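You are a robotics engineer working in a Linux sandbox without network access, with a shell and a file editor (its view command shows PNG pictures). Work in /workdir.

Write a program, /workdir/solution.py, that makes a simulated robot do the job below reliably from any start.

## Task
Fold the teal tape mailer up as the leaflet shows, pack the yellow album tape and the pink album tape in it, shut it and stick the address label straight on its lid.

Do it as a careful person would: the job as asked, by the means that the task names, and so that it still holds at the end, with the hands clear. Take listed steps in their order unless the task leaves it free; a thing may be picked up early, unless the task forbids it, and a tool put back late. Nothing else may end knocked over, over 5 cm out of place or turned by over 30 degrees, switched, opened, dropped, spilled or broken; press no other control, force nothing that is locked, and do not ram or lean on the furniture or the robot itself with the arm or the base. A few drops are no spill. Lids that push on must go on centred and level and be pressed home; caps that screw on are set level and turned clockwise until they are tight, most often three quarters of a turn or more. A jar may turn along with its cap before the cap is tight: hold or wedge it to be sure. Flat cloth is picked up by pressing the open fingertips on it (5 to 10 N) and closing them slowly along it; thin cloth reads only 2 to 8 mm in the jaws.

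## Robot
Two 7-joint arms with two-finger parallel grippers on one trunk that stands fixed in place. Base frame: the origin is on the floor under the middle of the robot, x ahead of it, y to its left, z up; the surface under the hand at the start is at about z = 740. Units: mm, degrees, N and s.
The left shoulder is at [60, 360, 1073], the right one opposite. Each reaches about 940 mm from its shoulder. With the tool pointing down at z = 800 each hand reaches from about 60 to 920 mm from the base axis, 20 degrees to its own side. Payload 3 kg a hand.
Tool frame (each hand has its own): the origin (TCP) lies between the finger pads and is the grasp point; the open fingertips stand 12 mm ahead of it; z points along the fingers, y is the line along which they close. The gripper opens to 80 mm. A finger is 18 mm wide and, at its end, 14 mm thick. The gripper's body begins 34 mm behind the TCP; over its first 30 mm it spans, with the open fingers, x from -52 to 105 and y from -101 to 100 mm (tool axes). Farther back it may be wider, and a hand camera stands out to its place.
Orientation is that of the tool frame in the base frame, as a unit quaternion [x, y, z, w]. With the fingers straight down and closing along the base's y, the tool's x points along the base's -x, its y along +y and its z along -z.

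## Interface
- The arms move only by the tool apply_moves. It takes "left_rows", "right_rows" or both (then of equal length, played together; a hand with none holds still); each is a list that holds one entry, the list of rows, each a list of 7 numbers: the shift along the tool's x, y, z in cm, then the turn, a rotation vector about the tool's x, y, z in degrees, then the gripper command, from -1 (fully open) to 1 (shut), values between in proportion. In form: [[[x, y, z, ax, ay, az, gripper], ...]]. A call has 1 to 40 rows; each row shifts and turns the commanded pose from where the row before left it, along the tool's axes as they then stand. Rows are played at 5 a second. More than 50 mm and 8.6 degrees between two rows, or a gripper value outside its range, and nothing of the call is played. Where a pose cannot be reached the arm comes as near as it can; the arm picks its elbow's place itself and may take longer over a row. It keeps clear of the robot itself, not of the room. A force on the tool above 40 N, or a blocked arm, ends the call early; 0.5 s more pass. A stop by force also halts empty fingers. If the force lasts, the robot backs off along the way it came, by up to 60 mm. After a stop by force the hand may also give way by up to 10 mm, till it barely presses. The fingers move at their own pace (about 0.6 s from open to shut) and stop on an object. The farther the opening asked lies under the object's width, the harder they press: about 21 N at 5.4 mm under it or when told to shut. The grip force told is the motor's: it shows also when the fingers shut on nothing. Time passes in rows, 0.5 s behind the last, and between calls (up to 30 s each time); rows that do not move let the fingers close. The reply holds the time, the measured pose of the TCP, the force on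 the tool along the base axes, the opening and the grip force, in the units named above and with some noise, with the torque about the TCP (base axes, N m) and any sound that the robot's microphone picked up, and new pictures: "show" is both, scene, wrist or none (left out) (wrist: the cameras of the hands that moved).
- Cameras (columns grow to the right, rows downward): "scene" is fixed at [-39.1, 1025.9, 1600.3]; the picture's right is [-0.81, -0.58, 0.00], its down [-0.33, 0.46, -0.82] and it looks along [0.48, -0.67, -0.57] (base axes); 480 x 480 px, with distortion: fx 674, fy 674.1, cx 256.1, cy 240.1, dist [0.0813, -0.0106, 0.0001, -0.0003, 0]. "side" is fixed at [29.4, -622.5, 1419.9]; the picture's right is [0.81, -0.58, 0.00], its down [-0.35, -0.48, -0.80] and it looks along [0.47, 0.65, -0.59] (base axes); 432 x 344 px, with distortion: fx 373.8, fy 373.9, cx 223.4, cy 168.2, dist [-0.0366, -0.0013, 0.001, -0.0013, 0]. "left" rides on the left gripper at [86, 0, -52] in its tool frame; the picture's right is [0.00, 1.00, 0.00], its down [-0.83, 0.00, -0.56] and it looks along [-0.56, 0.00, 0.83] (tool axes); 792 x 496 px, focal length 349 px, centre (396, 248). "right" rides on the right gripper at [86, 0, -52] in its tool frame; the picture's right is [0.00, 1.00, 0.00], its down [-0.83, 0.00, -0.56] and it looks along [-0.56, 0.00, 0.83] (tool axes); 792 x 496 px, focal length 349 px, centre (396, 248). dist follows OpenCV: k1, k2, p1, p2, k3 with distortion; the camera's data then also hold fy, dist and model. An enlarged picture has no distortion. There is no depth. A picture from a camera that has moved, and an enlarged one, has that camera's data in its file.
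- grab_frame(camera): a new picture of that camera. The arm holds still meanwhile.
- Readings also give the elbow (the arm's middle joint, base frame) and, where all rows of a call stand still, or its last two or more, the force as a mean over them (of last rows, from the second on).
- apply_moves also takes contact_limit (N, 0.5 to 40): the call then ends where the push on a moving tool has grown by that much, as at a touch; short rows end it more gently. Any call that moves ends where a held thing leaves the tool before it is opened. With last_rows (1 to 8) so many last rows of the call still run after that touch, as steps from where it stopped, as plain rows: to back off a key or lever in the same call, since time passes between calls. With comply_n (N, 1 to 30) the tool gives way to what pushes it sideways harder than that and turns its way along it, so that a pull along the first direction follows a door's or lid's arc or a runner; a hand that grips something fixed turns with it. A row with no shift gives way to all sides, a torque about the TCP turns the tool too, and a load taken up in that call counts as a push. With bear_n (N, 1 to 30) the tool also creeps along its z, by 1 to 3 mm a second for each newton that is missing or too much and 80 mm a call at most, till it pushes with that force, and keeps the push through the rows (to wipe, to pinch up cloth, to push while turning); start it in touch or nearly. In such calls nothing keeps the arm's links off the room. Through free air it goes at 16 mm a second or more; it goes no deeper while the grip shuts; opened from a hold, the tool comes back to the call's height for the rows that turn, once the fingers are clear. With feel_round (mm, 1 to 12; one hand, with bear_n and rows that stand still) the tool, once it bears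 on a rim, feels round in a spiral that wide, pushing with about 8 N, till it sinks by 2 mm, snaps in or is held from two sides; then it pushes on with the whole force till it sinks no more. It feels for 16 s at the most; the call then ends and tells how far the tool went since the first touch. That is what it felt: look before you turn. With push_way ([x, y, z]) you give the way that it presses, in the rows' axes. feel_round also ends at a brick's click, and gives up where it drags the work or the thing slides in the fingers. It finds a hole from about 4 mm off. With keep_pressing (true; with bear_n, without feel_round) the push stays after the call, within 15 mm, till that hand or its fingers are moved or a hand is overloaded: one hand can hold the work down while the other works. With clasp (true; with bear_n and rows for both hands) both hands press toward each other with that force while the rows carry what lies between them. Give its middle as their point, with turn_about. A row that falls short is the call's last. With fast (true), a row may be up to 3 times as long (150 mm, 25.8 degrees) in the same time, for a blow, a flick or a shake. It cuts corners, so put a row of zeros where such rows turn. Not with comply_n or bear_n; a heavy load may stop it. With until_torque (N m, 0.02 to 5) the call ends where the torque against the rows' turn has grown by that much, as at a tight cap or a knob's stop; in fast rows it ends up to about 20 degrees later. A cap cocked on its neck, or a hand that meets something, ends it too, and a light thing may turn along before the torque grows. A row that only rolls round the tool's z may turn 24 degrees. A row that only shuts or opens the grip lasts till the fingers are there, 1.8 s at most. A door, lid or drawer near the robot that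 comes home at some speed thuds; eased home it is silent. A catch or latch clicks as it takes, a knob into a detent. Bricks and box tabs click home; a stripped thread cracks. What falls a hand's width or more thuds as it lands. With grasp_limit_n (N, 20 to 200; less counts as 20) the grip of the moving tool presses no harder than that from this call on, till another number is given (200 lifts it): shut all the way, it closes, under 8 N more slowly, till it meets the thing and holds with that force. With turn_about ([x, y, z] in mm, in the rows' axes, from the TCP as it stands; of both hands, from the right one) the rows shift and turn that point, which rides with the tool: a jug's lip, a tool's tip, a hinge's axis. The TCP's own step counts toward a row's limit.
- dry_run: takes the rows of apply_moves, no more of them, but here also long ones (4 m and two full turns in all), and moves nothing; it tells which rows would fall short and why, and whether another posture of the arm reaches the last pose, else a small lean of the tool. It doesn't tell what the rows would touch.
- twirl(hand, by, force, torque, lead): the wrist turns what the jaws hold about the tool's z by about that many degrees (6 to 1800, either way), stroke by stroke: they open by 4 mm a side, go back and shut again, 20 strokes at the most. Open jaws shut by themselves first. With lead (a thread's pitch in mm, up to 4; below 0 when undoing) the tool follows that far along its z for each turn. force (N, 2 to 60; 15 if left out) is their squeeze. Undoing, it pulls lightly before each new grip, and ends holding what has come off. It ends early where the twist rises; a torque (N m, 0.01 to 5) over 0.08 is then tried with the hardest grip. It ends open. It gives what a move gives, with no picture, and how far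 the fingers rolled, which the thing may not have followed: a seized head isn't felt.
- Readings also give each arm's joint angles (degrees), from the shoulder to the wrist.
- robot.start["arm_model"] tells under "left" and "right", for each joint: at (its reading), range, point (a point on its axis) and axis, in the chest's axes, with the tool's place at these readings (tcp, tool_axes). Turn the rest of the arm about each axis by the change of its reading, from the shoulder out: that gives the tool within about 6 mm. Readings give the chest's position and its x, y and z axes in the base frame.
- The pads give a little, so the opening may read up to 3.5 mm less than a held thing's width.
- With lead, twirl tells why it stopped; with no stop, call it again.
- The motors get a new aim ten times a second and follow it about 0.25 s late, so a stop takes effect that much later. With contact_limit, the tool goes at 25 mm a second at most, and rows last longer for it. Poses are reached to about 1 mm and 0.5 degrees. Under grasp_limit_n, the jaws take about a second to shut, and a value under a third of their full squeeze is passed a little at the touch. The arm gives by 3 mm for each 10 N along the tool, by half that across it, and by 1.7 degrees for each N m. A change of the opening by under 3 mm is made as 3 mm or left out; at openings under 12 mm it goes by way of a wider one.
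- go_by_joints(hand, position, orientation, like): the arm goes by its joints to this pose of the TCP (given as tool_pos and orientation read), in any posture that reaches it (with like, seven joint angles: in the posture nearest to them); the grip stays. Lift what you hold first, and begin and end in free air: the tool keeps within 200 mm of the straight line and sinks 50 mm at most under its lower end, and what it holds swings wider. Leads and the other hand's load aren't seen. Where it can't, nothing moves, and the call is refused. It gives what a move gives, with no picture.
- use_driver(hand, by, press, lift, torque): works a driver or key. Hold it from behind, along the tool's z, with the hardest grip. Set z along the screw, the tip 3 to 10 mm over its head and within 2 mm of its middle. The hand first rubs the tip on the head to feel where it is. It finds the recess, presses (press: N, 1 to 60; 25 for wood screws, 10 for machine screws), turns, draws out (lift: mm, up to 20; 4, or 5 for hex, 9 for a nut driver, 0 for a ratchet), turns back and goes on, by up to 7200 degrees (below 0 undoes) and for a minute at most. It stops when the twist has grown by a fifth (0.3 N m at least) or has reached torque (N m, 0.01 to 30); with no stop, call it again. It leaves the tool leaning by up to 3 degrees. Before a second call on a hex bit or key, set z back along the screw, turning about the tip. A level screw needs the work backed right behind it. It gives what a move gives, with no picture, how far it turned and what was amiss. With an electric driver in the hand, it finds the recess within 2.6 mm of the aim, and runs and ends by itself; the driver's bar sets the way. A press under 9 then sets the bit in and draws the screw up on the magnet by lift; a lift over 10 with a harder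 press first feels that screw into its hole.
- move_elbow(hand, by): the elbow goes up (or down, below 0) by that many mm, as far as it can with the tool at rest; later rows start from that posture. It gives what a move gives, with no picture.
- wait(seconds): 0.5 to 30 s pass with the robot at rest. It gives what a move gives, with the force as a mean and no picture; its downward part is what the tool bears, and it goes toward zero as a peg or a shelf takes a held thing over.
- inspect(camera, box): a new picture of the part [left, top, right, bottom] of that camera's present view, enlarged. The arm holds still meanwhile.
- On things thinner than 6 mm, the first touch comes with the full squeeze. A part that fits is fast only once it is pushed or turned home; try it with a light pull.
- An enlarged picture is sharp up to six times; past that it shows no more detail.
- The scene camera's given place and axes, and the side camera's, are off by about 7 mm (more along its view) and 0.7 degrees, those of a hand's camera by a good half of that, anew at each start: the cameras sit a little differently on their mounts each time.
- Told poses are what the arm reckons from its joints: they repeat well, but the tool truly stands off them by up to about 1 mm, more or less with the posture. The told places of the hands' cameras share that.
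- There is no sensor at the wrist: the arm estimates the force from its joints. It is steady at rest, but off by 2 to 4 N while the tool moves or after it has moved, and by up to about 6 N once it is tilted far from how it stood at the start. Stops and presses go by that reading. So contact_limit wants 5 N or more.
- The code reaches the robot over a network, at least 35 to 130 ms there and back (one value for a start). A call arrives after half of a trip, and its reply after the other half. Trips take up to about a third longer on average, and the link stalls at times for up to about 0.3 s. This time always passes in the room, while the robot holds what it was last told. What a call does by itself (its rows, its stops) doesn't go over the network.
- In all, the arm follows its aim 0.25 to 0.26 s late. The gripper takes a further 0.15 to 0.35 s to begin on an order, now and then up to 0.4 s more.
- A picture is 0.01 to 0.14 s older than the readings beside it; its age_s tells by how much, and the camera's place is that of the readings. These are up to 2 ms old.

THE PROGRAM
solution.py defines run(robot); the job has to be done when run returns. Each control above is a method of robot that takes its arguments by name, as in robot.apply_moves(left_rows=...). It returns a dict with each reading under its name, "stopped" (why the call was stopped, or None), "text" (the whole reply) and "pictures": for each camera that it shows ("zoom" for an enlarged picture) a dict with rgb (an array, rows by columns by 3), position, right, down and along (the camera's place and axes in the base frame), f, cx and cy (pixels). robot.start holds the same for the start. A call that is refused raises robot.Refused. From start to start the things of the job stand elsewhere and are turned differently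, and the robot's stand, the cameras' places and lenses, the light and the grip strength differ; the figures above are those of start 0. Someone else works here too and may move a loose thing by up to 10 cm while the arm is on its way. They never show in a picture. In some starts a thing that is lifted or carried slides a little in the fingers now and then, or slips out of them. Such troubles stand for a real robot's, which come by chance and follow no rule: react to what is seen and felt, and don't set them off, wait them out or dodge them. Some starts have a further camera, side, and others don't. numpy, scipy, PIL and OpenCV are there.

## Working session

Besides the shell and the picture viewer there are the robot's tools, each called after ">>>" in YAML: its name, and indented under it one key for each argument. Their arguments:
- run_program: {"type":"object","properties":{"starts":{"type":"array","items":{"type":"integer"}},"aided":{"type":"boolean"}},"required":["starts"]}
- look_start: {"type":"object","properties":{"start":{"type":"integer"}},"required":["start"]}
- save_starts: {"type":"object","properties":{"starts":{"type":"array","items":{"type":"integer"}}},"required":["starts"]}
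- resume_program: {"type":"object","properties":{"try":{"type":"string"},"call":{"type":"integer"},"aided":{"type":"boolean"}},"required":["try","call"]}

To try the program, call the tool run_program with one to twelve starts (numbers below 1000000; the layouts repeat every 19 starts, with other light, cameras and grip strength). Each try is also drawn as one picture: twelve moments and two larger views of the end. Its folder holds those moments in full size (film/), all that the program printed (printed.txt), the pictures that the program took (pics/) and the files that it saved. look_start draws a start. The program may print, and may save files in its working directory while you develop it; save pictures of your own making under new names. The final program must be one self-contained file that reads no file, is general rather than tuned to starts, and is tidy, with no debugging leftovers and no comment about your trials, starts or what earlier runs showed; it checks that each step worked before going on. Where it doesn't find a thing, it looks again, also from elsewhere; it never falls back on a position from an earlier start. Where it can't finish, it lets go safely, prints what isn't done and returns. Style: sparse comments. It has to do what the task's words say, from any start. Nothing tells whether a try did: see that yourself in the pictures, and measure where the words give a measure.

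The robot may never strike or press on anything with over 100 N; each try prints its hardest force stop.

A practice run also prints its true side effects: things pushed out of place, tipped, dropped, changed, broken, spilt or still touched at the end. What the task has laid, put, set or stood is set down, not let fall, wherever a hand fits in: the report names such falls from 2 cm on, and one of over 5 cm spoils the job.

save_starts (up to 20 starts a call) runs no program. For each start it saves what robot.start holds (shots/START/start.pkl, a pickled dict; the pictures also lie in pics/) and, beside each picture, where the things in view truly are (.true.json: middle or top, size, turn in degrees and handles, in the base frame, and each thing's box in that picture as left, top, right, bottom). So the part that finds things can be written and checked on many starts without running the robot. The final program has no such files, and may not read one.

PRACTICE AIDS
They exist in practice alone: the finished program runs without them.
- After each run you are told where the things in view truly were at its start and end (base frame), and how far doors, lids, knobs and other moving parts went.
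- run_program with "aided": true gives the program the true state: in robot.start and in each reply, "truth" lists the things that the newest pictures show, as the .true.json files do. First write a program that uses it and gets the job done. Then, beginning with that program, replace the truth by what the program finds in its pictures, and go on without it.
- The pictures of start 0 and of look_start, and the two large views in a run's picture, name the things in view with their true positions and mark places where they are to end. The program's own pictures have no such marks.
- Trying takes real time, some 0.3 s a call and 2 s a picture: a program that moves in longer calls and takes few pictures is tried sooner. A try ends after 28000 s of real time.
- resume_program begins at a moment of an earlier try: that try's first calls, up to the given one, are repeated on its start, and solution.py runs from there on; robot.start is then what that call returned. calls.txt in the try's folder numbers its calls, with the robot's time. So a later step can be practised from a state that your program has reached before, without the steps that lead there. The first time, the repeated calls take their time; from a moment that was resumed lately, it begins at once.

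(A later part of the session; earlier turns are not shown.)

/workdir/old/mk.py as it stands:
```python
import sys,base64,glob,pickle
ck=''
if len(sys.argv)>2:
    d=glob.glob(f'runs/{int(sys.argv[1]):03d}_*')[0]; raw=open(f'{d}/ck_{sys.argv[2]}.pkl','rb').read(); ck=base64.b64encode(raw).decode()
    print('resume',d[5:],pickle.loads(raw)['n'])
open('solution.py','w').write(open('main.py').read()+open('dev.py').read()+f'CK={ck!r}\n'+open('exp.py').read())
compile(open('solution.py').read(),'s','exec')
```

```bash
cd /workdir && cat dev.py e_full.py sites.py mk.py
```

```text
# ---- dev shim
import pickle, base64
LOG=[]
class Counted:
    def __init__(s, r, n=0):
        s.r=r; s.n=n; s.start=r.start; s.Refused=r.Refused; s.truth=r.start.get('truth',[]); s.known={t['name']:t for t in s.truth}
    def __getattr__(s, k):
        f=getattr(s.r,k)
        def g(**kw):
            o=f(**kw); s.n+=1
            if isinstance(o,dict) and 'left_joint angles' in o: LOG.append((k,kw,{q:v for q,v in o.items() if q not in('pictures','truth')}))
            if isinstance(o,dict) and o.get('truth'): s.truth=o['truth']; s.known.update({t['name']:t for t in s.truth})
            return o
        return g
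ABBR={'front wall':'fw','back wall':'bw','lid':'lid','tuck flap':'tuck'}
def _tr(self):
    o=[]; head=[]
    for t in self.robot.truth:
        n=t['name'].replace('teal tape mailer','').strip()
        if 'now' in t:
            v=t['now']; k=ABBR.get(n) or ''.join(w[0] for w in n.split())
            if abs(v)>=1.5 and (abs(v-90)>=1.5 or k in('lid','tuck','llw','rlw') or k not in self.done90): o.append(f"{k}={v:.0f}")
            if abs(v-90)<1.5: self.done90.add(k)
            else: self.done90.discard(k)
        elif n=='' and self.box is not None:
            c=self.box.local(t['centre']); head=[f"box({c[0]:.0f},{c[1]:.0f},{c[2]:.0f}) y{t['yaw']+90-self.box.yaw:.0f} t{t['tilt']}"]
        elif ('album' in n or n=='address label') and self.box is not None and 'centre' in t:
            c=self.box.local(t['centre'])
            if np.hypot(c[0],c[1])<150: o.append(f"~{n[0].upper()}({c[0]:.0f},{c[1]:.0f},{c[2]:.0f})y{t['yaw']-self.box.yaw:.0f}t{t['tilt']}")
    return ' '.join(head+sorted(o))
def _tell(self,tag,*hands):
    if not hasattr(self,'done90'): self.done90=set()
    a=self.arms; r=a.last; f=self.box or Frame((0,0,740),0); o=[]
    for h in hands:
        p,M=a.pose(h); q=f.local(p+M@vec(0,0,12)); F=f.axes.T@a.force(h)
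        o.append(f"{h[0].upper()}({q[0]:.0f},{q[1]:.0f},{q[2]:.1f}) F({F[0]:.0f},{F[1]:.0f},{F[2]:.0f}) w{a.width(h)}")
    snd=[l for l in r['text'].split('\n') if any(k in l for k in('sound','click','thud'))]
    with open('trace.txt','a') as fh: print(f"{tag} #{self.robot.n} t{r['clock']:.0f}",*o,_tr(self),*snd,file=fh)
    if tag in('fail','end'): print(tag,f"t{r['clock']:.0f}",*o,_tr(self))
def _true(self,name): return self.robot.known.get(name)
def _tframe(self,name,add=90):
    t=_true(self,name); return Frame((*t['centre'][:2],740),t['yaw']+add)
def _mark(self,name):
    import cloudless
def _enc(v):
    if type(v).__module__ in('builtins','numpy'):
        return {k:_enc(x) for k,x in v.items()} if type(v) is dict else [_enc(x) for x in v] if type(v) is list else v
    return {'__cls':type(v).__name__,'d':{k:_enc(x) for k,x in v.__dict__.items() if k not in('robot','arms')}}
def _dec(v,j):
    if type(v) is dict and '__cls' in v:
        o=object.__new__(globals()[v['__cls']]); o.__dict__.update({k:_dec(x,j) for k,x in v['d'].items()})
        if v['__cls']=='Eyes': o.robot=j.robot
        return o
    return {k:_dec(x,j) for k,x in v.items()} if type(v) is dict else [_dec(x,j) for x in v] if type(v) is list else v
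def _mark(self,name):
    st={k:_enc(v) for k,v in self.__dict__.items() if k not in('robot','arms','go','wait')}
    pickle.dump(dict(n=self.robot.n,aim=self.arms.aim,goal=self.arms.goal,st=st,known=self.robot.known),open(f'ck_{name}.pkl','wb'))
    with open('trace.txt','a') as fh: print(f'[ck {name} #{self.robot.n}]',file=fh)
def _snap(self,*cams):
    for c in cams: self.robot.grab_frame(camera=c)
def _note(self,lines,stop):
    o=[re.sub(r'out of reach, approached as far as the arm can: ','short ',t)[:170] for t in lines if 'out of reach' in t]+([stop[:90]] if stop else [])
    if o and 'MOCK' not in globals():
        with open('trace.txt','a') as fh: print('  !',self.robot.n,*o,file=fh)
Arms.note=_note
Job.tell=_tell; Job.true=_true; Job.tframe=_tframe; Job.mark=_mark; Job.snap=_snap
def begin(robot):
    ck=pickle.loads(base64.b64decode(CK)) if CK else None
    robot.start.setdefault('pictures',{})
    j=Job(Counted(robot,ck['n'] if ck else 0))
    if ck:
        j.arms.aim={h:(*a,ck['gap'][h]) for h,a in ck['aim'].items()} if 'gap' in ck else ck['aim']
        j.arms.goal=dict(j.arms.aim)
        j.robot.known={**ck['known'],**j.robot.known}
        for k,v in ck['st'].items(): setattr(j,k,_dec(v,j))
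    return j
def run(robot):
    j=begin(robot)
    try: experiment(j)
    except Failed as e:
        print('FAILED',e); j.tell('fail','left','right')
    if 'MOCK' not in globals(): pickle.dump(LOG,open('log.pkl','wb'))
def layout_of(j):
    c=j.true('teal tape mailer')['centre']
    return min(BOXES,key=lambda s:np.hypot(BOXES[s][0]-c[0],BOXES[s][1]-c[1]))
def setup(j,out=True):
    base=Frame((0,0,TABLE),0)
    j.go({h:[base.of(h).tip(400,220,310,base.of(h).tool(0,20),80)] for h in SIDE})
    j.tell('survey')
    for h in SIDE:
        f=base.of(h); j.arms.elbow_out(h,f.tip(400,220,310,f.tool(0,20)),0)
    j.box=j.tframe('teal tape mailer'); j.edge,j.lane=SITES[layout_of(j)]
    j.rack=np.mean([j.true(c+' album tape')['centre'] for c in('yellow','pink')],0)
    far={h:max(np.linalg.norm(p-vec(60,360*SIDE[h],0)[:2]) for p in (j.box.at(210,0,0)[:2],j.site().at(245,0,0)[:2])) for h in SIDE}
    j.holder='right' if far['left']>790 and far['right']<far['left'] else 'left'
    if ROLE: j.holder=ROLE
def rest(j):
    if 'MOCK' in globals(): MOCK.free=True
    j.pack(j.tframe('yellow album tape',0),2.8,36,35)
    if 'MOCK' in globals(): del MOCK.O['yellow a']
    j.pack(j.tframe('pink album tape',0),19.8,28,43)
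    if 'MOCK' in globals(): del MOCK.O['pink alb']
    j.mark('packed')
    j.close()
    j.peel_label(j.tframe('address label'))
    j.mark('label')
    j.stick_label()
    j.go({h:j.park(h) for h in SIDE}); j.tell('end')
def experiment(j):
    setup(j); j.erect(); rest(j)
ROLE=None
SITES={0: (356, 8), 1: (356, 58), 2: (306, -44), 3: (256, 5), 4: (306, -46), 5: (256, 49), 6: (356, 6), 7: (406, -104), 8: (306, 1), 9: (256, -49), 10: (406, -39), 11: (306, 54), 12: (406, 108), 13: (356, 1), 14: (256, -92), 15: (206, -100), 16: (256, 53), 17: (306, 55), 18: (356, 10)}
BOXES={0: (568.0, 45.0), 1: (542.0, 109.0), 2: (467.0, -25.0), 3: (420.0, -22.0), 4: (496.0, -76.0), 5: (368.0, 63.0), 6: (533.0, 39.0), 7: (540.0, -81.0), 8: (416.0, -14.0), 9: (352.0, -17.0), 10: (535.0, -75.0), 11: (433.0, 53.0), 12: (551.0, 123.0), 13: (436.0, 10.0), 14: (408.0, -47.0), 15: (386.0, -57.0), 16: (447.0, 59.0), 17: (496.0, 36.0), 18: (437.0, -33.0)}
import sys,base64,glob,pickle,os
def source(exp='exp.py',ck=''):
    return ''.join(open(f).read() for f in('p_base.py','p_eyes.py','p_job.py','dev.py') if os.path.exists(f))+f'CK={ck!r}\n'+open(exp).read()
if __name__=='__main__':
    ck=''
    if len(sys.argv)>2:
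        a=sys.argv[1].split(':'); d=glob.glob(f'runs/{int(a[0]):03d}_*'+('' if len(a)<2 else 'start'+a[1]))[0]; raw=open(f'{d}/ck_{sys.argv[2]}.pkl','rb').read(); ck=base64.b64encode(raw).decode()
        print('resume',d[5:],pickle.loads(raw)['n'])
    s=source(ck=ck); compile(s,'s','exec'); open('solution.py','w').write(s)
```

```bash
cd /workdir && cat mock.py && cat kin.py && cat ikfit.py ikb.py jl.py
```

```text
import pickle,sys,numpy as np
from geo import *
from lay import things,R2
from mk import source
PICK={0:(776,-370),6:(776,-370),7:(826,-470),10:(826,-420),11:(726,-320),12:(826,-270),13:(776,-370),16:(676,-320),18:(776,-370)}
MAIL={1:(786,435,-90),2:(711,331,-90),7:(797,268,-86),10:(808,342,-90),11:(726,430,-91),12:(796,485,-90),14:(696,285,-90),16:(672,430,-87),17:(715,430,-90)}
def world(s):
    T=things(s)
    if s in PICK: T['pickup leaflet']=dict(name='pickup leaflet',centre=[*PICK[s],873],yaw=90)
    if s in MAIL: T['mailer leaflet']=dict(name='mailer leaflet',centre=[*MAIL[s][:2],873],yaw=MAIL[s][2])
    return T
def obstacles(s):
    T=world(s);O={}
    def put(n,P,t):
        P=np.array(P,float);O[n]=np.c_[P[:,:2]@R2(t['yaw']).T+t['centre'][:2],P[:,2]]
    for n,t in T.items():
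        if 'leaflet' in n:
            k=1
            put(n[:6],[(a,k*b,z) for a in(-210,210) for b,z in((-96,740),(-90,740),(70,1005),(96,1005))],t)
            put(n[:4]+'sup',[(a,k*b,z) for a in(-162,162) for b,z in((-96,740),(96,740),(50,960))],t)
        elif n in('label feeder','tape holder') or 'album' in n:
            a,c=t['size'][:2]
            if t['tilt']==90: c=t['size'][2]
            put(n[:8],boxp((-a/2,a/2),(-c/2,c/2),t['foot_top_z']),t)
    if 'label fe' not in O:
        t=T['address label']; put('label fe',boxp((-60,60),(-20,98),(740,815)),t)
    px,py=T['pickup leaflet']['centre'][:2]
    O['tubes']=boxp((px-320,px-155),(py-280,py-110),(740,838))
    O['stand']=boxp((-100,165),(-450,450),(600,762))
    return O,T
def relieve(K,q,p,M):
    def margin(q): return np.minimum(np.minimum(q-K.rng[:,0],K.rng[:,1]-q),12).sum()
    for _ in range(4):
        if margin(q)>83.9: break
        x,N,P,A=K.fk(q);n=np.linalg.svd(np.r_[np.cross(A,x-P).T/300,A.T])[2][-1]
        c=max((q+2.5*n,q-2.5*n),key=margin)
        if margin(c)<margin(q)+.5: break
        r,e=K.ik(p,M,c,10)
        if e>1e-3: break
        q=r
    return q
class Mock:
    Refused=Exception
    def __init__(s,layout,every=2):
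        s.start=pickle.load(open(f'/workdir/shots/{layout}/start.pkl','rb'));s.O,s.T=obstacles(layout);s.start['truth']=list(s.T.values())
        s.K={h:Kin(h,s.start) for h in('left','right')};s.q={h:k.at.copy() for h,k in s.K.items()};s.w={h:80 for h in s.K}
        s.cmd={h:(np.array(s.start[h+'_tool_pos']),R.from_quat(s.start[h+'_orientation']).as_matrix()) for h in s.K}
        s.t=0;s.log=[];s.every=every;s.tag='';s.extra={};s.layout=layout
    def reply(s):
        r=dict(stopped=None,text='',clock=s.t,truth=s.start['truth'],pictures={})
        for h in s.K:
            p,M=s.cmd[h];r.update({h+'_tool_pos':p,h+'_orientation':R.from_matrix(M).as_quat(),h+'_width':max(s.w[h],2.8),h+'_force':[0,0,0],h+'_joint angles':s.q[h]})
        return r
    def apply_moves(s,**k):
        rows={h:k[h+'_rows'][0] for h in s.K if h+'_rows' in k};n=len(next(iter(rows.values())));worst={}
        def note(key,v,what):
            if v<worst.get(key,(1e9,))[0]: worst[key]=(v,what)
        A={h:arm(s.K[h],s.q[h],s.w[h]) for h in s.K}
        for i in range(n):
            for h,rr in rows.items():
                p,M=s.cmd[h];r=np.array(rr[i]);s.cmd[h]=(p+M@r[:3]*10,M@R.from_rotvec(r[3:6],degrees=True).as_matrix());s.w[h]=40*(1-r[6])
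                K=s.K[h];q,e=K.ik(*s.cmd[h],s.q[h],25)
                if e>2e-3:
                    note('reach'+h[0].upper(),-e*300,'');q2,e2=K.ik(*s.cmd[h],np.r_[-50,70,72,135,-85,55,s.q[h][6]],80)
                    if e2<e: q=q2
                else: q=relieve(K,q,*s.cmd[h])
                s.q[h]=q
                d=np.linalg.norm(s.cmd[h][0]-210*s.cmd[h][1][:,2]-K.P[0]*[1,1,0]-[0,0,1073]);note('near'+h[0].upper(),d-306,'')
                m=np.minimum(s.q[h]-s.K[h].rng[:,0],s.K[h].rng[:,1]-s.q[h]);note(h[0].upper(),m.min()*3,f'j{m.argmin()+1}')
            if i%s.every==0 or i==n-1:
                for h in rows:
                    A[h]=arm(s.K[h],s.q[h],s.w[h])
                    for o,P in {**s.O,**s.extra}.items():
                        c=closest({n_:v for n_,v in A[h].items() if not(n_[0]=='f' and o in('yellow a','pink alb','label fe') and s.free)},{o:P},30)
                        if len(c)>1: note(h[0].upper()+':'+o,c[0],c[1])
                    z=min((v[:,2].min()-740,n_) for n_,v in A[h].items() if n_[0]!='f');note('table'+h[0].upper(),z[0],z[1])
                c=closest(A['left'],A['right'],40)
                if len(c)>1: note('arms',c[0],c[1]+'-'+c[2])
        s.t+=n/5+.6;s.log.append((s.tag,worst));return s.reply()
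    free=False
    def go_by_joints(s,hand,position,orientation,like):
        M=R.from_quat(orientation).as_matrix();q,e=s.K[hand].ik(np.array(position),M,like,200);s.q[hand]=q;s.cmd[hand]=(np.array(position),M);s.t+=4
        if e>2e-3: s.log.append(('',{'joints':(-e*300,hand)}))
        return s.reply()
    def move_elbow(s,hand,by): s.q[hand]=lower(s.K[hand],s.q[hand],by);s.t+=2;return s.reply()
    def wait(s,seconds): s.t+=seconds;return s.reply()
    def __getattr__(s,k): return lambda **kw:s.reply()
def go(layout,src,lim=12):
    g={};exec(src,g);m=Mock(layout);seen={}
    def tell(self,tag,*h):
        seen[tag]=seen.get(tag,0)+1; tag+="'"*(seen[tag]-1)
        if tag.startswith('skew'): m.log.append(('skew',{tag[4:]:(0,'')}))
        m.log[:]=[(t or tag,w) for t,w in m.log]
    g['Job'].tell=tell;g['Job'].mark=lambda *a:None;g['print']=lambda *a,**k:None;g['MOCK']=m
    g['run'](m);out={}
    for t,w in m.log:
        for k,(v,what) in w.items():
            if v<lim and v<out.get((t,k),(1e9,))[0]: out[t,k]=(v,what)
    return layout,m.t,out
if __name__=='__main__':
    from multiprocessing import Pool
    import os
    src=source(sys.argv[1])+os.environ.get('SET','')
    L=[int(a) for a in sys.argv[2:]] or range(19);A={};lim=float(os.environ.get('LIM',8));only=os.environ.get('ONLY','').split()
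    with Pool(2) as p:
        for l,t,out in p.starmap(go,[(l,src,lim) for l in L]):
            for (tag,k),(v,what) in out.items():
                if not only or tag.strip("'") in only: A.setdefault(tag,{}).setdefault((k,what),[]).append(f'{l}:{v:.0f}' if v else str(l))
    for tag,d in A.items():
        print((tag+' | '+'; '.join(f"{k.replace(' ','')} {w} [{' '.join(v) if len(v)<9 else str(len(v))+'x '+v[0]}]" for (k,w),v in d.items()))[:330])
import numpy as np,pickle
from scipy.spatial.transform import Rotation as R
S=pickle.load(open('/workdir/shots/0/start.pkl','rb'))
def rodr(a,t):
    K=np.array([[0,-a[2],a[1]],[a[2],0,-a[0]],[-a[1],a[0],0]]);return np.eye(3)+np.sin(t)*K+(1-np.cos(t))*K@K
class Kin:
    def __init__(s,h,start=S):
        m=start['arm_model'][h];s.at=np.array(m['at']);s.rng=np.array(m['range']);c=np.array([0,0,1073.])
        s.P=np.array(m['point'])+c;s.A=np.array(m['axis']);s.A/=np.linalg.norm(s.A,axis=1)[:,None]
        s.tcp=np.array(m['tcp'])+c;s.T=R.from_matrix(np.array(m['tool_axes']).T).as_matrix()
    def fk(s,q):
        M=np.eye(3);t=np.zeros(3);P=[];A=[]
        for i in range(7):
            P.append(M@s.P[i]+t);A.append(M@s.A[i])
            Q=rodr(s.A[i],np.radians(q[i]-s.at[i]));t=t+M@(s.P[i]-Q@s.P[i]);M=M@Q
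        return M@s.tcp+t,M@s.T,np.array(P),np.array(A)
    def ik(s,p,M,q,it=60,q0=None):
        q=np.array(q,float)
        for _ in range(it):
            x,N,P,A=s.fk(q);e=np.r_[(p-x)/300,R.from_matrix(M@N.T).as_rotvec()]
            if np.linalg.norm(e)<1e-4:break
            J=np.r_[np.cross(A,x-P).T/300,A.T]
            m=np.minimum(q-s.rng[:,0],s.rng[:,1]-q);w=np.clip(m/25,0.02,1)
            Jw=J*w;d=w*(Jw.T@np.linalg.solve(Jw@Jw.T+1e-4*np.eye(6),e))
            d*=min(1,0.3/np.abs(d).max());q=np.clip(q+np.degrees(d),s.rng[:,0],s.rng[:,1])
        return q,np.linalg.norm(e)
    def track(s,p,M,q,n=12):
        x,N,_,_=s.fk(q);rv=R.from_matrix(M@N.T).as_rotvec()
        for k in range(1,n+1): q,e=s.ik(x+(p-x)*k/n,R.from_rotvec(rv*k/n).as_matrix()@N,q,25)
        return q,e
def lower(K,q,by):
    p,M,P,A=K.fk(q);z0=P[3][2];q=np.array(q,float)
    for _ in range(400):
        x,N,P,A=K.fk(q)
        if (P[3][2]-z0)*np.sign(by)>=abs(by): break
        J=np.r_[np.cross(A,x-P).T/300,A.T];n=np.linalg.svd(J)[2][-1]
        g=np.cross(A[:3],P[3]-P[:3])@n[:3] if False else sum(n[i]*np.cross(A[i],P[3]-P[i]) for i in range(3))
        s=np.sign(g[2]*by) if abs(g[2])>40 or by>0 else np.sign(g[1]*K.P[0,1])
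        r,e=K.ik(p,M,q+s*n*1.5,20)
        if e>1e-3: break
        q=r
    return q
import pickle,glob,numpy as np,sys
from kin import *
def samples(pat):
    out=[]
    for d in sorted(glob.glob(pat)):
        try: L=pickle.load(open(d+'/log.pkl','rb'))
        except Exception: continue
        for (k0,_,a),(k,kw,b) in zip(L,L[1:]):
            if k!='apply_moves' or b['stopped'] or 'out of reach' in b['text']: continue
            for h in('left','right'):
                if h+'_rows' in kw: out.append((d[5:],h,np.array(a[h+'_joint angles']),np.array(kw[h+'_rows'][0]),np.array(b[h+'_joint angles']),len(kw)))
    return out
K={h:Kin(h) for h in('left','right')}
def null(k,q):
    x,N,P,A=k.fk(q);return np.linalg.svd(np.r_[np.cross(A,x-P).T/300,A.T])[2][-1]
def play(k,q,rows):
    p,M=k.fk(q)[:2];Q=[q]
    for r in rows:
        for s in range(2):
            p1=p+M@r[:3]*10*(s+1)/2;M1=M@R.from_rotvec(r[3:6]*(s+1)/2,degrees=True).as_matrix()
            for _ in range(3):
                x,N,P,A=k.fk(q);e=np.r_[(p1-x)/300,R.from_matrix(M1@N.T).as_rotvec()];J=np.r_[np.cross(A,x-P).T/300,A.T]
                q=q+np.degrees(J.T@np.linalg.solve(J@J.T+1e-6*np.eye(6),e))
        p,M=p1,M1;Q.append(q)
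    return np.array(Q)
if __name__=='__main__':
    S_=samples('runs/07[58]_*');print(len(S_));res=[]
    for d,h,q0,rows,q1,n in S_:
        Q=play(K[h],q0,rows);nn=null(K[h],Q[-1]);m=np.minimum(Q-K[h].rng[:,0],K[h].rng[:,1]-Q).min(0)
        res.append((np.abs(q1-Q[-1]).max(),d,h[0],len(rows),q0.round().astype(int),Q[-1].round().astype(int),q1.round().astype(int),m.round().astype(int)))
    e=np.array([r[0] for r in res]);print(np.percentile(e,[25,50,75,90,95,99]).round(1))
    pickle.dump(res,open('/tmp/ikres.pkl','wb'))
    for r in sorted(res,key=lambda r:-r[0])[:60:3]: print(int(r[0]),r[1][:12],r[2],r[3],*[str(list(map(int,x))).replace(' ','') for x in r[4:7]],'min margin j%d %d'%(r[7].argmin()+1,r[7].min()))
from ikfit import *
def bfk(k,q):
    n=len(q);M=np.tile(np.eye(3),(n,1,1));t=np.zeros((n,3));P=[];A=[]
    for i in range(7):
        P.append(M@k.P[i]+t);A.append(M@k.A[i]);a=k.A[i];Kx=np.array([[0,-a[2],a[1]],[a[2],0,-a[0]],[-a[1],a[0],0]]);th=np.radians(q[:,i]-k.at[i])[:,None,None]
        Q=np.eye(3)+np.sin(th)*Kx+(1-np.cos(th))*(Kx@Kx);t=t+np.einsum('nij,nj->ni',M,k.P[i]-Q@k.P[i]);M=M@Q
    return M@k.tcp+t,M@k.T,np.stack(P,1),np.stack(A,1)
def step(k,q,p,M,par,its=3):
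    m0,g,pw,wm=par
    for it in range(its):
        x,N,P,A=bfk(k,q);e=np.c_[(p-x)/300,R.from_matrix(M@N.transpose(0,2,1)).as_rotvec()]
        J=np.concatenate([np.cross(A,x[:,None]-P)/300,A],2).transpose(0,2,1)
        lo,hi=q-k.rng[:,0],k.rng[:,1]-q
        Ji=J.transpose(0,2,1)@np.linalg.inv(J@J.transpose(0,2,1)+1e-5*np.eye(6))
        z=g*(np.maximum(0,1-lo/m0)**pw-np.maximum(0,1-hi/m0)**pw)*(it==0)
        d=np.degrees(np.einsum('nij,nj->ni',Ji,e))+z-np.einsum('nij,nj->ni',Ji@J,z)
        q=np.clip(q+d*np.minimum(1,20/np.abs(d).max(1,keepdims=True)),k.rng[:,0],k.rng[:,1])
    return q
def sim(h,S_,par):
    k=K[h];q=np.array([s[2] for s in S_]);n=np.array([len(s[3]) for s in S_]);rows=np.zeros((len(S_),n.max(),7))
    for i,s in enumerate(S_): rows[i,:n[i]]=s[3]
    p,M=bfk(k,q)[:2]
    for i in range(n.max()):
        a=n>i
        for s in(.5,1):
            p1=p+np.einsum('nij,nj->ni',M,rows[:,i,:3])*10*s;M1=M@R.from_rotvec(rows[:,i,3:6]*s,degrees=True).as_matrix()
            q[a]=step(k,q[a],p1[a],M1[a],par)
        p,M=p1,M1
    return np.abs(q-np.array([s[4] for s in S_])).max(1)
if __name__=='__main__':
    S_=samples('runs/07[58]_*');res=pickle.load(open('/tmp/ikres.pkl','rb'));S_=[s for s,r in zip(S_,res) if r[7].min()<30];print(len(S_))
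    for m0 in(12,17,23,30):
        for pw in(1,2):
            o=[]
            for g in(1,3,8,20):
                e=np.concatenate([sim(h,[s for s in S_ if s[1]==h],(m0,g,pw,0)) for h in K]);o.append('%.2f/%d'%(np.log1p(e).mean(),(e>10).sum()))
            print(m0,pw,*o)
import sys,pickle,numpy as np,glob,re
d=glob.glob('runs/'+sys.argv[1].replace(':','_start'))[0];L=pickle.load(open(d+'/log.pkl','rb'))
T={int(m[2]):m[1] for m in re.finditer(r'^(\S+) #(\d+)',open(d+'/trace.txt').read(),re.M)}
off=0 if min(T)<5 else max(T)-len(L)
for i,(k,kw,o) in enumerate(L):
    n=i+1+off
    if int(sys.argv[2])<=n<=int(sys.argv[3]):
        print(n,T.get(n,''),*[h[0].upper()+str([round(a) for a in o[h+'_joint angles']]).replace(' ','')+'ez%.0f'%o[h+'_elbow'][2] for h in('left','right') if h+'_rows' in kw or kw.get('hand')==h])
```

```bash
cd /workdir && cat geo.py lay.py util.py ortho.py mont.py; ls old; cat old/s8.py; ls runs | tail -20; ls shots/0 shots/0/pics; ls v | wc -l; df -h /workdir
```

```text
import numpy as np,itertools
from scipy.optimize import nnls
from kin import *
def boxp(x,y,z): return np.array(list(itertools.product(x,y,z)),float)
def cyl(a,b,r,n=12):
    a,b=np.array(a,float),np.array(b,float);d=(b-a)/np.linalg.norm(b-a);e=np.cross(d,[.3,.5,.8]);e/=np.linalg.norm(e);f=np.cross(d,e)
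    t=np.arange(n)*2*np.pi/n;c=r*(np.cos(t)[:,None]*e+np.sin(t)[:,None]*f);return np.r_[a+c,b+c]
def dist(A,B):
    D=(A[:,None]-B[None]).reshape(-1,3);big=1e4
    w,_=nnls(np.r_[D.T,np.full((1,len(D)),big)],np.array([0,0,0,big]));return np.linalg.norm(D.T@w/w.sum())
def hand(w):
    o={}
    for s,n in((1,'f+'),(-1,'f-')):
        o[n]=boxp((-9,9),(s*w/2,s*(w/2+14)),(12,-5.3))
        o[n+'u']=np.r_[boxp((-9,9),(s*w/2,s*(w/2+14)),(-5.3,)),boxp((-10,10),(s*w/2,s*(w/2+26.5)),(-23,-35))]
    o['body']=np.r_[boxp((-19,19),(-101,100),(-35,)),boxp((-22,22),(-103,100),(-60,-95)),boxp((-31,31),(-30,30),(-60,-100))]
    o['cam']=boxp((70,105),(-18,18),(-36,-70))
    o['blk']=boxp((-52,-20),(-23,23),(-38,-83))
    o['brk']=boxp((20,90),(-10,10),(-62,-75))
    o['l7']=cyl((0,0,-100),(0,0,-160),44)
    return o
def place(o,p,M): return {k:p+v@M.T for k,v in o.items()}
def arm(K,q,w,sgn=None):
    sgn=sgn or (-1 if K.P[0,1]>0 else 1)
    x,M,P,A=K.fk(q);o=place(hand(w),x,M)
    y=A[5]*sgn;z=P[5]-P[3];a=A[4]*np.sign(A[4]@z)
    t=-M[:,2];c7=x+t*210
    o['l6a']=cyl(c7-t*50,c7+t*82,46);o['l6b']=cyl(P[5]-y*44,P[5]+y*56,48)
    o['l6']=np.r_[o.pop('l6a'),o.pop('l6b')]
    o['l5p']=np.r_[cyl(P[5]+y*55,P[5]+y*125,50),cyl(P[5]-a*140+y*50,P[5]-a*140+y*100,25)]
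    o['l5']=cyl(P[5]-a*170,P[5]-a*330,56)
    return o
def closest(a,b,lim=120):
    best=(1e9,)
    for i,A in a.items():
        for k,B in b.items():
            gap=np.linalg.norm(np.maximum(0,np.maximum(A.min(0)-B.max(0),B.min(0)-A.max(0))))
            if gap<min(best[0],lim): best=min(best,(round(dist(A,B),1),i,k))
    return best
import json,glob,numpy as np,cv2
def things(s):
    T={}
    for f in glob.glob(f'shots/{s}/pics/*.true.json'):
        for t in json.load(open(f))['things']: T[t['name']]=t
    return T
half=[(-117.5,0),(-117.5,85.5),(-115.5,113),(-100,137),(-60,137),(-58,88),(-58,150),(-51,216),(51,216),(58,150),(58,88),(60,137),(100,137),(115.5,113),(117,80),(140,115),(165,129),(203,129),(221,78),(227,73),(275,73),(282.5,60),(282.5,0)]
OUT=np.array(half+[(u,-v) for u,v in half[::-1]])
def R2(a): a=np.radians(a); return np.array([[np.cos(a),-np.sin(a)],[np.sin(a),np.cos(a)]])
if __name__=='__main__':
    names=set()
    W,H=400,300;sc=0.3
    M=np.full((H*5,W*4,3),255,np.uint8)
    for s in range(19):
        T=things(s); names|=set(T)
        im=np.full((H,W,3),255,np.uint8)
        px=lambda P:np.array([[W/2-y*sc,H-(x-100)*sc] for x,y in P],np.int32)
        b=T['teal tape mailer']
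        cv2.fillPoly(im,[px(OUT@R2(b['yaw']+90).T+b['centre'][:2])],(130,130,0))
        for n,t in T.items():
            if 'size' in t and 'centre' in t and 'teal' not in n:
                a,c=t['size'][:2]
                if t['tilt']==90: c=t['size'][2]
                P=np.array([[-a,-c],[a,-c],[a,c],[-a,c]])/2@R2(t['yaw']).T+t['centre'][:2]
                cv2.polylines(im,[px(P)],True,(0,0,200) if 'label' in n else (0,0,0))
        k=[n for n in T if 'leaflet' in n and 'mailer' not in n]
        if k:
            xe=T[k[0]]['centre'][0]-411; cv2.polylines(im,[px([(xe,-660),(xe,660)])],False,(200,0,0))
        cv2.polylines(im,[px([(100,0),(130,0)])],False,(200,0,0))
        cv2.putText(im,f"{s} box {b['centre'][:2]} {b['yaw']+90}",(3,14),0,0.45,(0,0,0)); cv2.rectangle(im,(0,0),(W-1,H-1),(150,150,150))
        M[s//4*H:s//4*H+H,s%4*W:s%4*W+W]=im
    cv2.imwrite('v/lay.png',M); print(names)
import json,numpy as np,cv2
from PIL import Image
def load(f):
    c=json.load(open(f.replace('.png','.json')))
    c={k:(np.array(v,float) if isinstance(v,list) else v) for k,v in c.items()}
    c['rgb']=np.array(Image.open(f).convert('RGB'));return c
def proj(c,P):
    d=np.asarray(P,float)-c['position'];z=d@c['along']
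    x=d@c['right']/z;y=d@c['down']/z
    if 'dist' in c:
        k1,k2,p1,p2,k3=c['dist'];r2=x*x+y*y;s=1+k1*r2+k2*r2**2+k3*r2**3
        x,y=x*s+2*p1*x*y+p2*(r2+2*x*x),y*s+p1*(r2+2*y*y)+2*p2*x*y
    return np.stack([c['cx']+c['f']*x,c['cy']+c.get('fy',c['f'])*y],-1)
def ray(c,u,v): return c['along']+c['right']*(u-c['cx'])/c['f']+c['down']*(v-c['cy'])/c['f']
def back(c,u,v,z):
    d=ray(c,u,v);return c['position']+d*(z-c['position'][2])/d[2]
import numpy as np,cv2
from util import *
def ortho(c,x0=150,x1=950,y0=-650,y1=650,step=2.5,z=740):
    xs,ys=np.meshgrid(np.arange(x1,x0,-step),np.arange(y1,y0,-step),indexing='ij')
    P=np.stack([xs,ys,0*xs+z],-1);uv=proj(c,P).astype(np.float32);uv[(P-c['position'])@c['along']<10]=-9
    return cv2.remap(c['rgb'],uv[...,0]-.5,uv[...,1]-.5,cv2.INTER_LINEAR)
if __name__=='__main__':
    o=[]
    for s in (0,12,13,14,16,18):
        L,Rr=(ortho(load(f'shots/{s}/pics/000_{h}.png')) for h in('left','right'))
        im=np.concatenate([L[:,:260],Rr[:,260:]],1).copy()
        for x in range(200,950,100): cv2.putText(im,str(x),(245,int((950-x)/2.5)+4),0,.35,(255,255,0)); im[int((950-x)/2.5),::4]=255
        for y in range(-600,650,100): im[::4,int((650-y)/2.5)]=255
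        cv2.putText(im,str(s),(5,20),0,.7,(255,255,0));o.append(im)
    cv2.imwrite('v/a.png',np.concatenate([np.concatenate(o[:3],1),np.concatenate(o[3:],1)])[...,::-1])
import sys
from PIL import Image, ImageDraw
def mont(files,out,cols,w):
    ims=[Image.open(f).convert('RGB') for f in files]
    ims=[i.resize((w,int(i.height*w/i.width)),Image.LANCZOS) for i in ims]
    h=max(i.height for i in ims)
    rows=(len(ims)+cols-1)//cols
    M=Image.new('RGB',(cols*w,rows*h))
    d=ImageDraw.Draw(M)
    for k,i in enumerate(ims):
        M.paste(i,((k%cols)*w,(k//cols)*h))
        d.text(((k%cols)*w+3,(k//cols)*h+3),files[k][-34:],fill=(255,255,0))
    M.save(out)
if __name__=='__main__':
    mont(sys.argv[4:],sys.argv[1],int(sys.argv[2]),int(sys.argv[3]))
an22.pkl
an22.py
an22b.py
an22c.py
dev.py
e1.py
exp_page.py
exp_s1.py
geo.py
lib0.py
main.py
mk.py
mock.py
s1.py
s2.py
s3.py
s4.py
s5.py
s6.py
s7.py
s8.py
t1.py
t2.py
t3.py
t4.py
t5.py
t6.py
t7.py
t8.py
def lab(j,tag,f):
    t=j.true('address label'); j.tell(tag,'left')
    if t: print('   ',f.local(t['centre']).round(),t['yaw']+90-f.yaw,t['tilt'],t['size'],np.array(t['foot_top_z'])-740)
def take_label(j,f):
    h='left'; M=f.tool(90,-45)
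    def at(d,w=None,**k): return tip(f.at(-31,0,75)-d*M[:,2],M,w,**k)
    j.go({h:[tip(f.at(-70,0,170),f.tool(70,-20),30),at(50),at(0,speed=60,rest=1)]}); lab(j,'at',f); j.snap(h)
    j.go({h:[to(w=0,rest=4)]}); lab(j,'pinch',f); j.snap(h); j.mark('lp')
    for u,z in ((-29,87),(-22,105),(-14,125),(-10,150),(-10,185)):
        j.go({h:[tip(f.at(u,0,z),M,speed=40,rest=1)]}); lab(j,f'z{z}',f); j.snap(h)
    j.mark('label')
def stick(j):
    h,g='left','right'; f=Frame(j.box.at(-1,-18.5,61.5),j.box.yaw); M=f.tool(90,-45); b=f.of(g); N=b.tool(0,30)
    F=Frame(f.origin*[1,1,0]+[0,0,740],f.yaw)
    j.go({h:[tip(f.at(-5,0,110),M),tip(f.at(-5,0,66),M,speed=80,rest=1)],g:[tip(b.at(110,60,120),N,0)]}); lab(j,'over',F); j.snap(g)
    for u,z in ((-6,55),(-17,32),(-25.6,12)):
        j.go({h:[tip(f.at(u,0,z),M,speed=30,rest=1)]}); lab(j,f'z{z}',F)
    j.go({g:[tip(b.at(60,0,50),N)]+press(b,17,0,N,0,4.5,4)}); j.tell('hold',g); j.mark('laid'); j.snap(h)
    j.go({h:[tip(f.at(-25.6+7,0,12+7),M,20,speed=14,rest=1)]}); lab(j,'open',F); j.snap(h)
    j.go({h:[tip(f.at(-25.6+7-15,0,12+7),M,speed=20,rest=1)]}); lab(j,'back',F); j.snap(h)
    j.go({h:[tip(f.at(-60,0,30),M,speed=40),tip(f.at(-100,100,120),f.tool(70,-20))]}); lab(j,'away',F)
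    N=b.tool(0)
    j.go({g:[tip(b.at(17,0,25),N)]})
    for u in (30,0,-30):
        j.go({g:press(b,u,0,N,0,0,4)+[to(rest=2)]}); j.tell('press',g); lab(j,'p',F)
        j.go({g:[tip(b.at(u,0,12),N,speed=60)]})
    j.go({g:[tip(b.at(0,0,100),N)]}); j.snap(g); lab(j,'end',F)
def stick(j):
    h,g='left','right'; f=Frame(j.box.at(-1,-18.5,61.5),j.box.yaw); M=f.tool(90,-45); b=f.of(g); N=b.tool(170,38)
    F=Frame(f.origin*[1,1,0]+[0,0,740],f.yaw)
    j.go({h:[tip(f.at(-5,0,110),M),tip(f.at(-5,0,66),M,speed=80,rest=1)],g:[tip(b.at(90,120,150),b.tool(130,20),0),tip(b.at(110,40,100),N)]}); lab(j,'over',F)
    for u,z in ((-6,59),(-11,51),(-17.5,32),(-26.3,11.5)):
        j.go({h:[tip(f.at(u,0,z),M,speed=30,rest=1)]}); lab(j,f'z{z}',F)
    j.go({g:[tip(b.at(55,0,45),N)]+press(b,17,0,N,0,5.5,5)}); j.tell('hold',g); j.mark('laid'); j.snap(h)
    j.go({h:[tip(f.at(-26.3+7,0,12+7),M,20,speed=14,rest=1)]}); lab(j,'open',F); j.snap(h)
    j.go({h:[tip(f.at(-26.3+7-15,0,12+7),M,speed=20,rest=1)]}); lab(j,'back',F); j.snap(h)
    j.go({h:[tip(f.at(-60,0,30),M,speed=40),tip(f.at(-100,160,140),f.tool(70,-20))]}); lab(j,'away',F)
    N=b.tool(170)
    j.go({g:[tip(b.at(17,0,25),N)]})
    for u in (30,0,-30):
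        j.go({g:press(b,u,0,N,0,0,4)+[to(rest=2)]}); j.tell('press',g); lab(j,'p',F)
        j.go({g:[tip(b.at(u,0,12),N,speed=60)]})
    j.go({g:[tip(b.at(0,0,100),N)]}); j.snap(g); lab(j,'end',F)
071_start19
071_start20
071_start32
071_start37
072_start32
073_start32
074_start19
074_start34
074_start43
074_start45
075_start0
075_start15
075_start5
075_start7
076_start15
077_start15
078_start0
078_start14
078_start16
078_start7
shots/0:
pics
start.pkl

shots/0/pics:
000_left.json
000_left.png
000_left.true.json
000_right.json
000_right.png
000_right.true.json
000_scene.json
000_scene.png
000_scene.true.json
000_side.json
000_side.png
000_side.true.json
5
Filesystem      Size  Used Avail Use% Mounted on
/dev/vda        252G  1.6G   80G   2% /
```

```bash
cd /workdir && cut -c1-200 runs/078_start14/trace.txt | tail -32; python3 jl.py 078:14 1 200 | awk 'NR%4==1' | cut -c1-150
```

```text
[ck raised #41]
u97 #42 t131 R(43,-31,201.1) F(-1,-0,0) w0.0 L(-59,69,23.7) F(-3,1,0) w2.8 box(-0,-1,2) y0 t0 bw=92 fw=82 lbe=74 lid=7
lean7 #43 t134 L(-54,69,26.5) F(-5,2,6) w2.9 box(1,-2,4) y-1 t2 bw=91 fw=92 lbe=74 lid=10 llw=-6 tuck=6
square #44 t137 L(-53,69,27.1) F(-2,2,6) w2.9 box(2,-1,4) y0 t2 bw=92 fw=92 lbe=74
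r90 #45 t140 R(1,-123,107.6) F(-0,-3,2) w36.3 box(5,-1,7) y1 t3 fw=92 lbe=84 low=3 rbe=89 rfe=89 riw=4 rlw=8 row=84 rwt=4
hooked #46 t146 R(0,-77,24.2) F(0,-1,1) w36.1 box(5,0,4) y1 t2 bw=90 fw=91 lbe=81 riw=84 row=90 rwt=70
[ck hookedright #46]
sq #47 t149 R(0,-84,23.2) F(-2,-1,4) w10.0 box(5,1,3) y1 t2 lbe=81 riw=120 rwt=60
sq0 #48 t150 R(-1,-84,22.1) F(-4,-3,-0) w9.0 box(3,1,2) y1 t0 lbe=74 riw=119 rwt=60
press #49 t155 R(0,-90,18.3) F(-4,1,18) w14.2 box(2,-2,2) y0 t0 bw=88 lbe=74 riw=95 rwt=85 heard: click, click
[ck first #50]
take #51 t163 R(-58,-56,39.9) F(5,-0,0) w2.9 L(-57,68,22.6) F(-2,1,-2) w2.9 box(-0,-2,2) y0 t1 lbe=74 riw=92 rwt=87
handed #52 t167 R(-58,-56,39.7) F(0,-2,1) w2.9 box(-1,-1,3) y0 t2 bw=88 lbe=74 riw=92 rwt=87
slid #53 t168 R(-58,-56,40.6) F(1,-2,-1) w2.9 box(-1,-1,4) y0 t2 lbe=74 riw=92 rwt=87
fe #54 t172 L(-30,63,39.3) F(-0,3,1) w0.0 box(-2,-1,4) y0 t2 bw=88 lbe=74 lfe=150 riw=92 rwt=87
fef #56 t177 L(1,111,89.7) F(1,2,0) w0.0 box(-1,-1,3) y0 t1 lbe=74 lfe=85 riw=92 rwt=87
tilt #57 t179 L(-56,173,97.9) F(2,-0,0) w0.0 R(-9,-56,104.9) F(-1,-4,0) w2.9 box(16,-1,41) y0 t34 bw=88 lfe=85 riw=92 rwt=87
l100 #58 t183 L(40,86,119.5) F(-1,15,0) w0.0 box(18,-6,39) y-2 t38 fw=86 lbe=96 lfe=95 liw=6 low=91 lwt=25 riw=92 rwt=87
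flat #61 t190 L(-20,194,159.6) F(2,-2,-1) w0.0 R(-58,-56,40.3) F(-3,-5,7) w2.9 box(-1,-1,2) y0 t0 bw=87 fw=88 lwt=11 riw=92 rlw=8 rwt=87
[ck raised2 #62]
r90 #63 t194 L(0,122,109.0) F(-1,2,2) w35.8 box(-1,-1,2) y0 t0 fw=89 lbe=89 liw=3 low=82 lwt=14 riw=92 rwt=87
hooked #64 t200 L(0,77,25.2) F(1,-1,0) w35.8 box(-1,-1,1) y0 t0 bw=88 lfe=90 liw=52 low=90 lwt=99 riw=92 rwt=87
[ck hookedleft #64]
sq #65 t203 L(1,83,25.5) F(-0,-2,4) w10.0 box(-1,-1,1) y0 t0 liw=118 lwt=62 riw=92 rwt=87
sq0 #66 t204 L(0,84,25.1) F(2,1,3) w9.2 box(-1,-1,2) y0 t0 liw=110 lwt=70 riw=93 rwt=87
press #67 t209 L(-0,89,19.9) F(1,-5,17) w14.8 box(-1,2,2) y1 t0 liw=108 lwt=70 riw=93 rwt=87
sq #69 t214 L(-0,83,24.3) F(0,-0,1) w9.8 box(-1,-2,2) y0 t0 liw=119 lwt=60 riw=93 rwt=87
sq0 #70 t216 L(0,84,23.9) F(1,-1,1) w9.1 box(-1,-1,2) y0 t0 liw=113 lwt=67 riw=93 rwt=87
press #71 t221 L(-0,90,18.4) F(-1,-4,14) w14.8 box(-1,1,1) y1 t0 liw=98 lwt=82 riw=93 rwt=87 heard: click, click
slid #74 t226 R(-58,-56,41.3) F(0,-2,0) w2.9 box(-1,-1,4) y0 t1 bw=89 lid=-6 liw=97 riw=93 rlw=9 rwt=87
  ! 75 right hand short row 8 (row 8: joint 5, 6 at its end (1 is at the shoulder); short by 18.0 mm and 4.0 degrees)
fail #75 t232 L(-9,222,239.8) F(1,2,1) w19.9 R(-33,-176,168.5) F(1,-3,2) w16.9 box(-1,-2,1) y0 t0 lid=-6 riw=93 rlw=9 rwt=87
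1 survey L[22,-18,-3,137,6,80,18]ez1399 R[2,-19,16,137,11,81,12]ez1398
5 push R[-31,80,70,143,-99,70,47]ez1103
9 scoop R[-34,58,90,153,-96,90,56]ez1241
13  L[-40,68,85,120,-73,75,20]ez1185 R[-46,75,75,148,-94,69,37]ez1136
17 off L[-69,71,112,140,-61,89,29]ez1208
21 be L[-48,84,64,130,-118,31,40]ez1072
25 bef L[-48,79,78,138,-91,53,88]ez1118
29 be R[-80,83,61,142,-102,30,5]ez1071
33 bef R[-82,76,78,152,-84,53,64]ez1134
37 tilt L[-41,81,78,129,-67,55,-10]ez1104 R[-85,60,93,160,-84,71,51]ez1232
41 flat L[-35,73,65,138,-116,42,22]ez1131
45 r90 R[-80,67,84,151,-78,58,66]ez1189
49 press R[-58,65,70,144,-90,60,81]ez1181
53 slid R[-76,76,64,156,-106,42,-11]ez1114
57 tilt L[-41,50,84,146,-79,66,76]ez1267 R[-68,82,78,137,-51,68,-29]ez1101
61 flat R[-74,74,64,156,-104,40,-11]ez1125
65 sq L[-26,63,65,128,-81,50,93]ez1185
69 sq L[-26,62,64,128,-80,49,93]ez1189
73  L[-84,73,107,152,-61,68,27]ez1190
```

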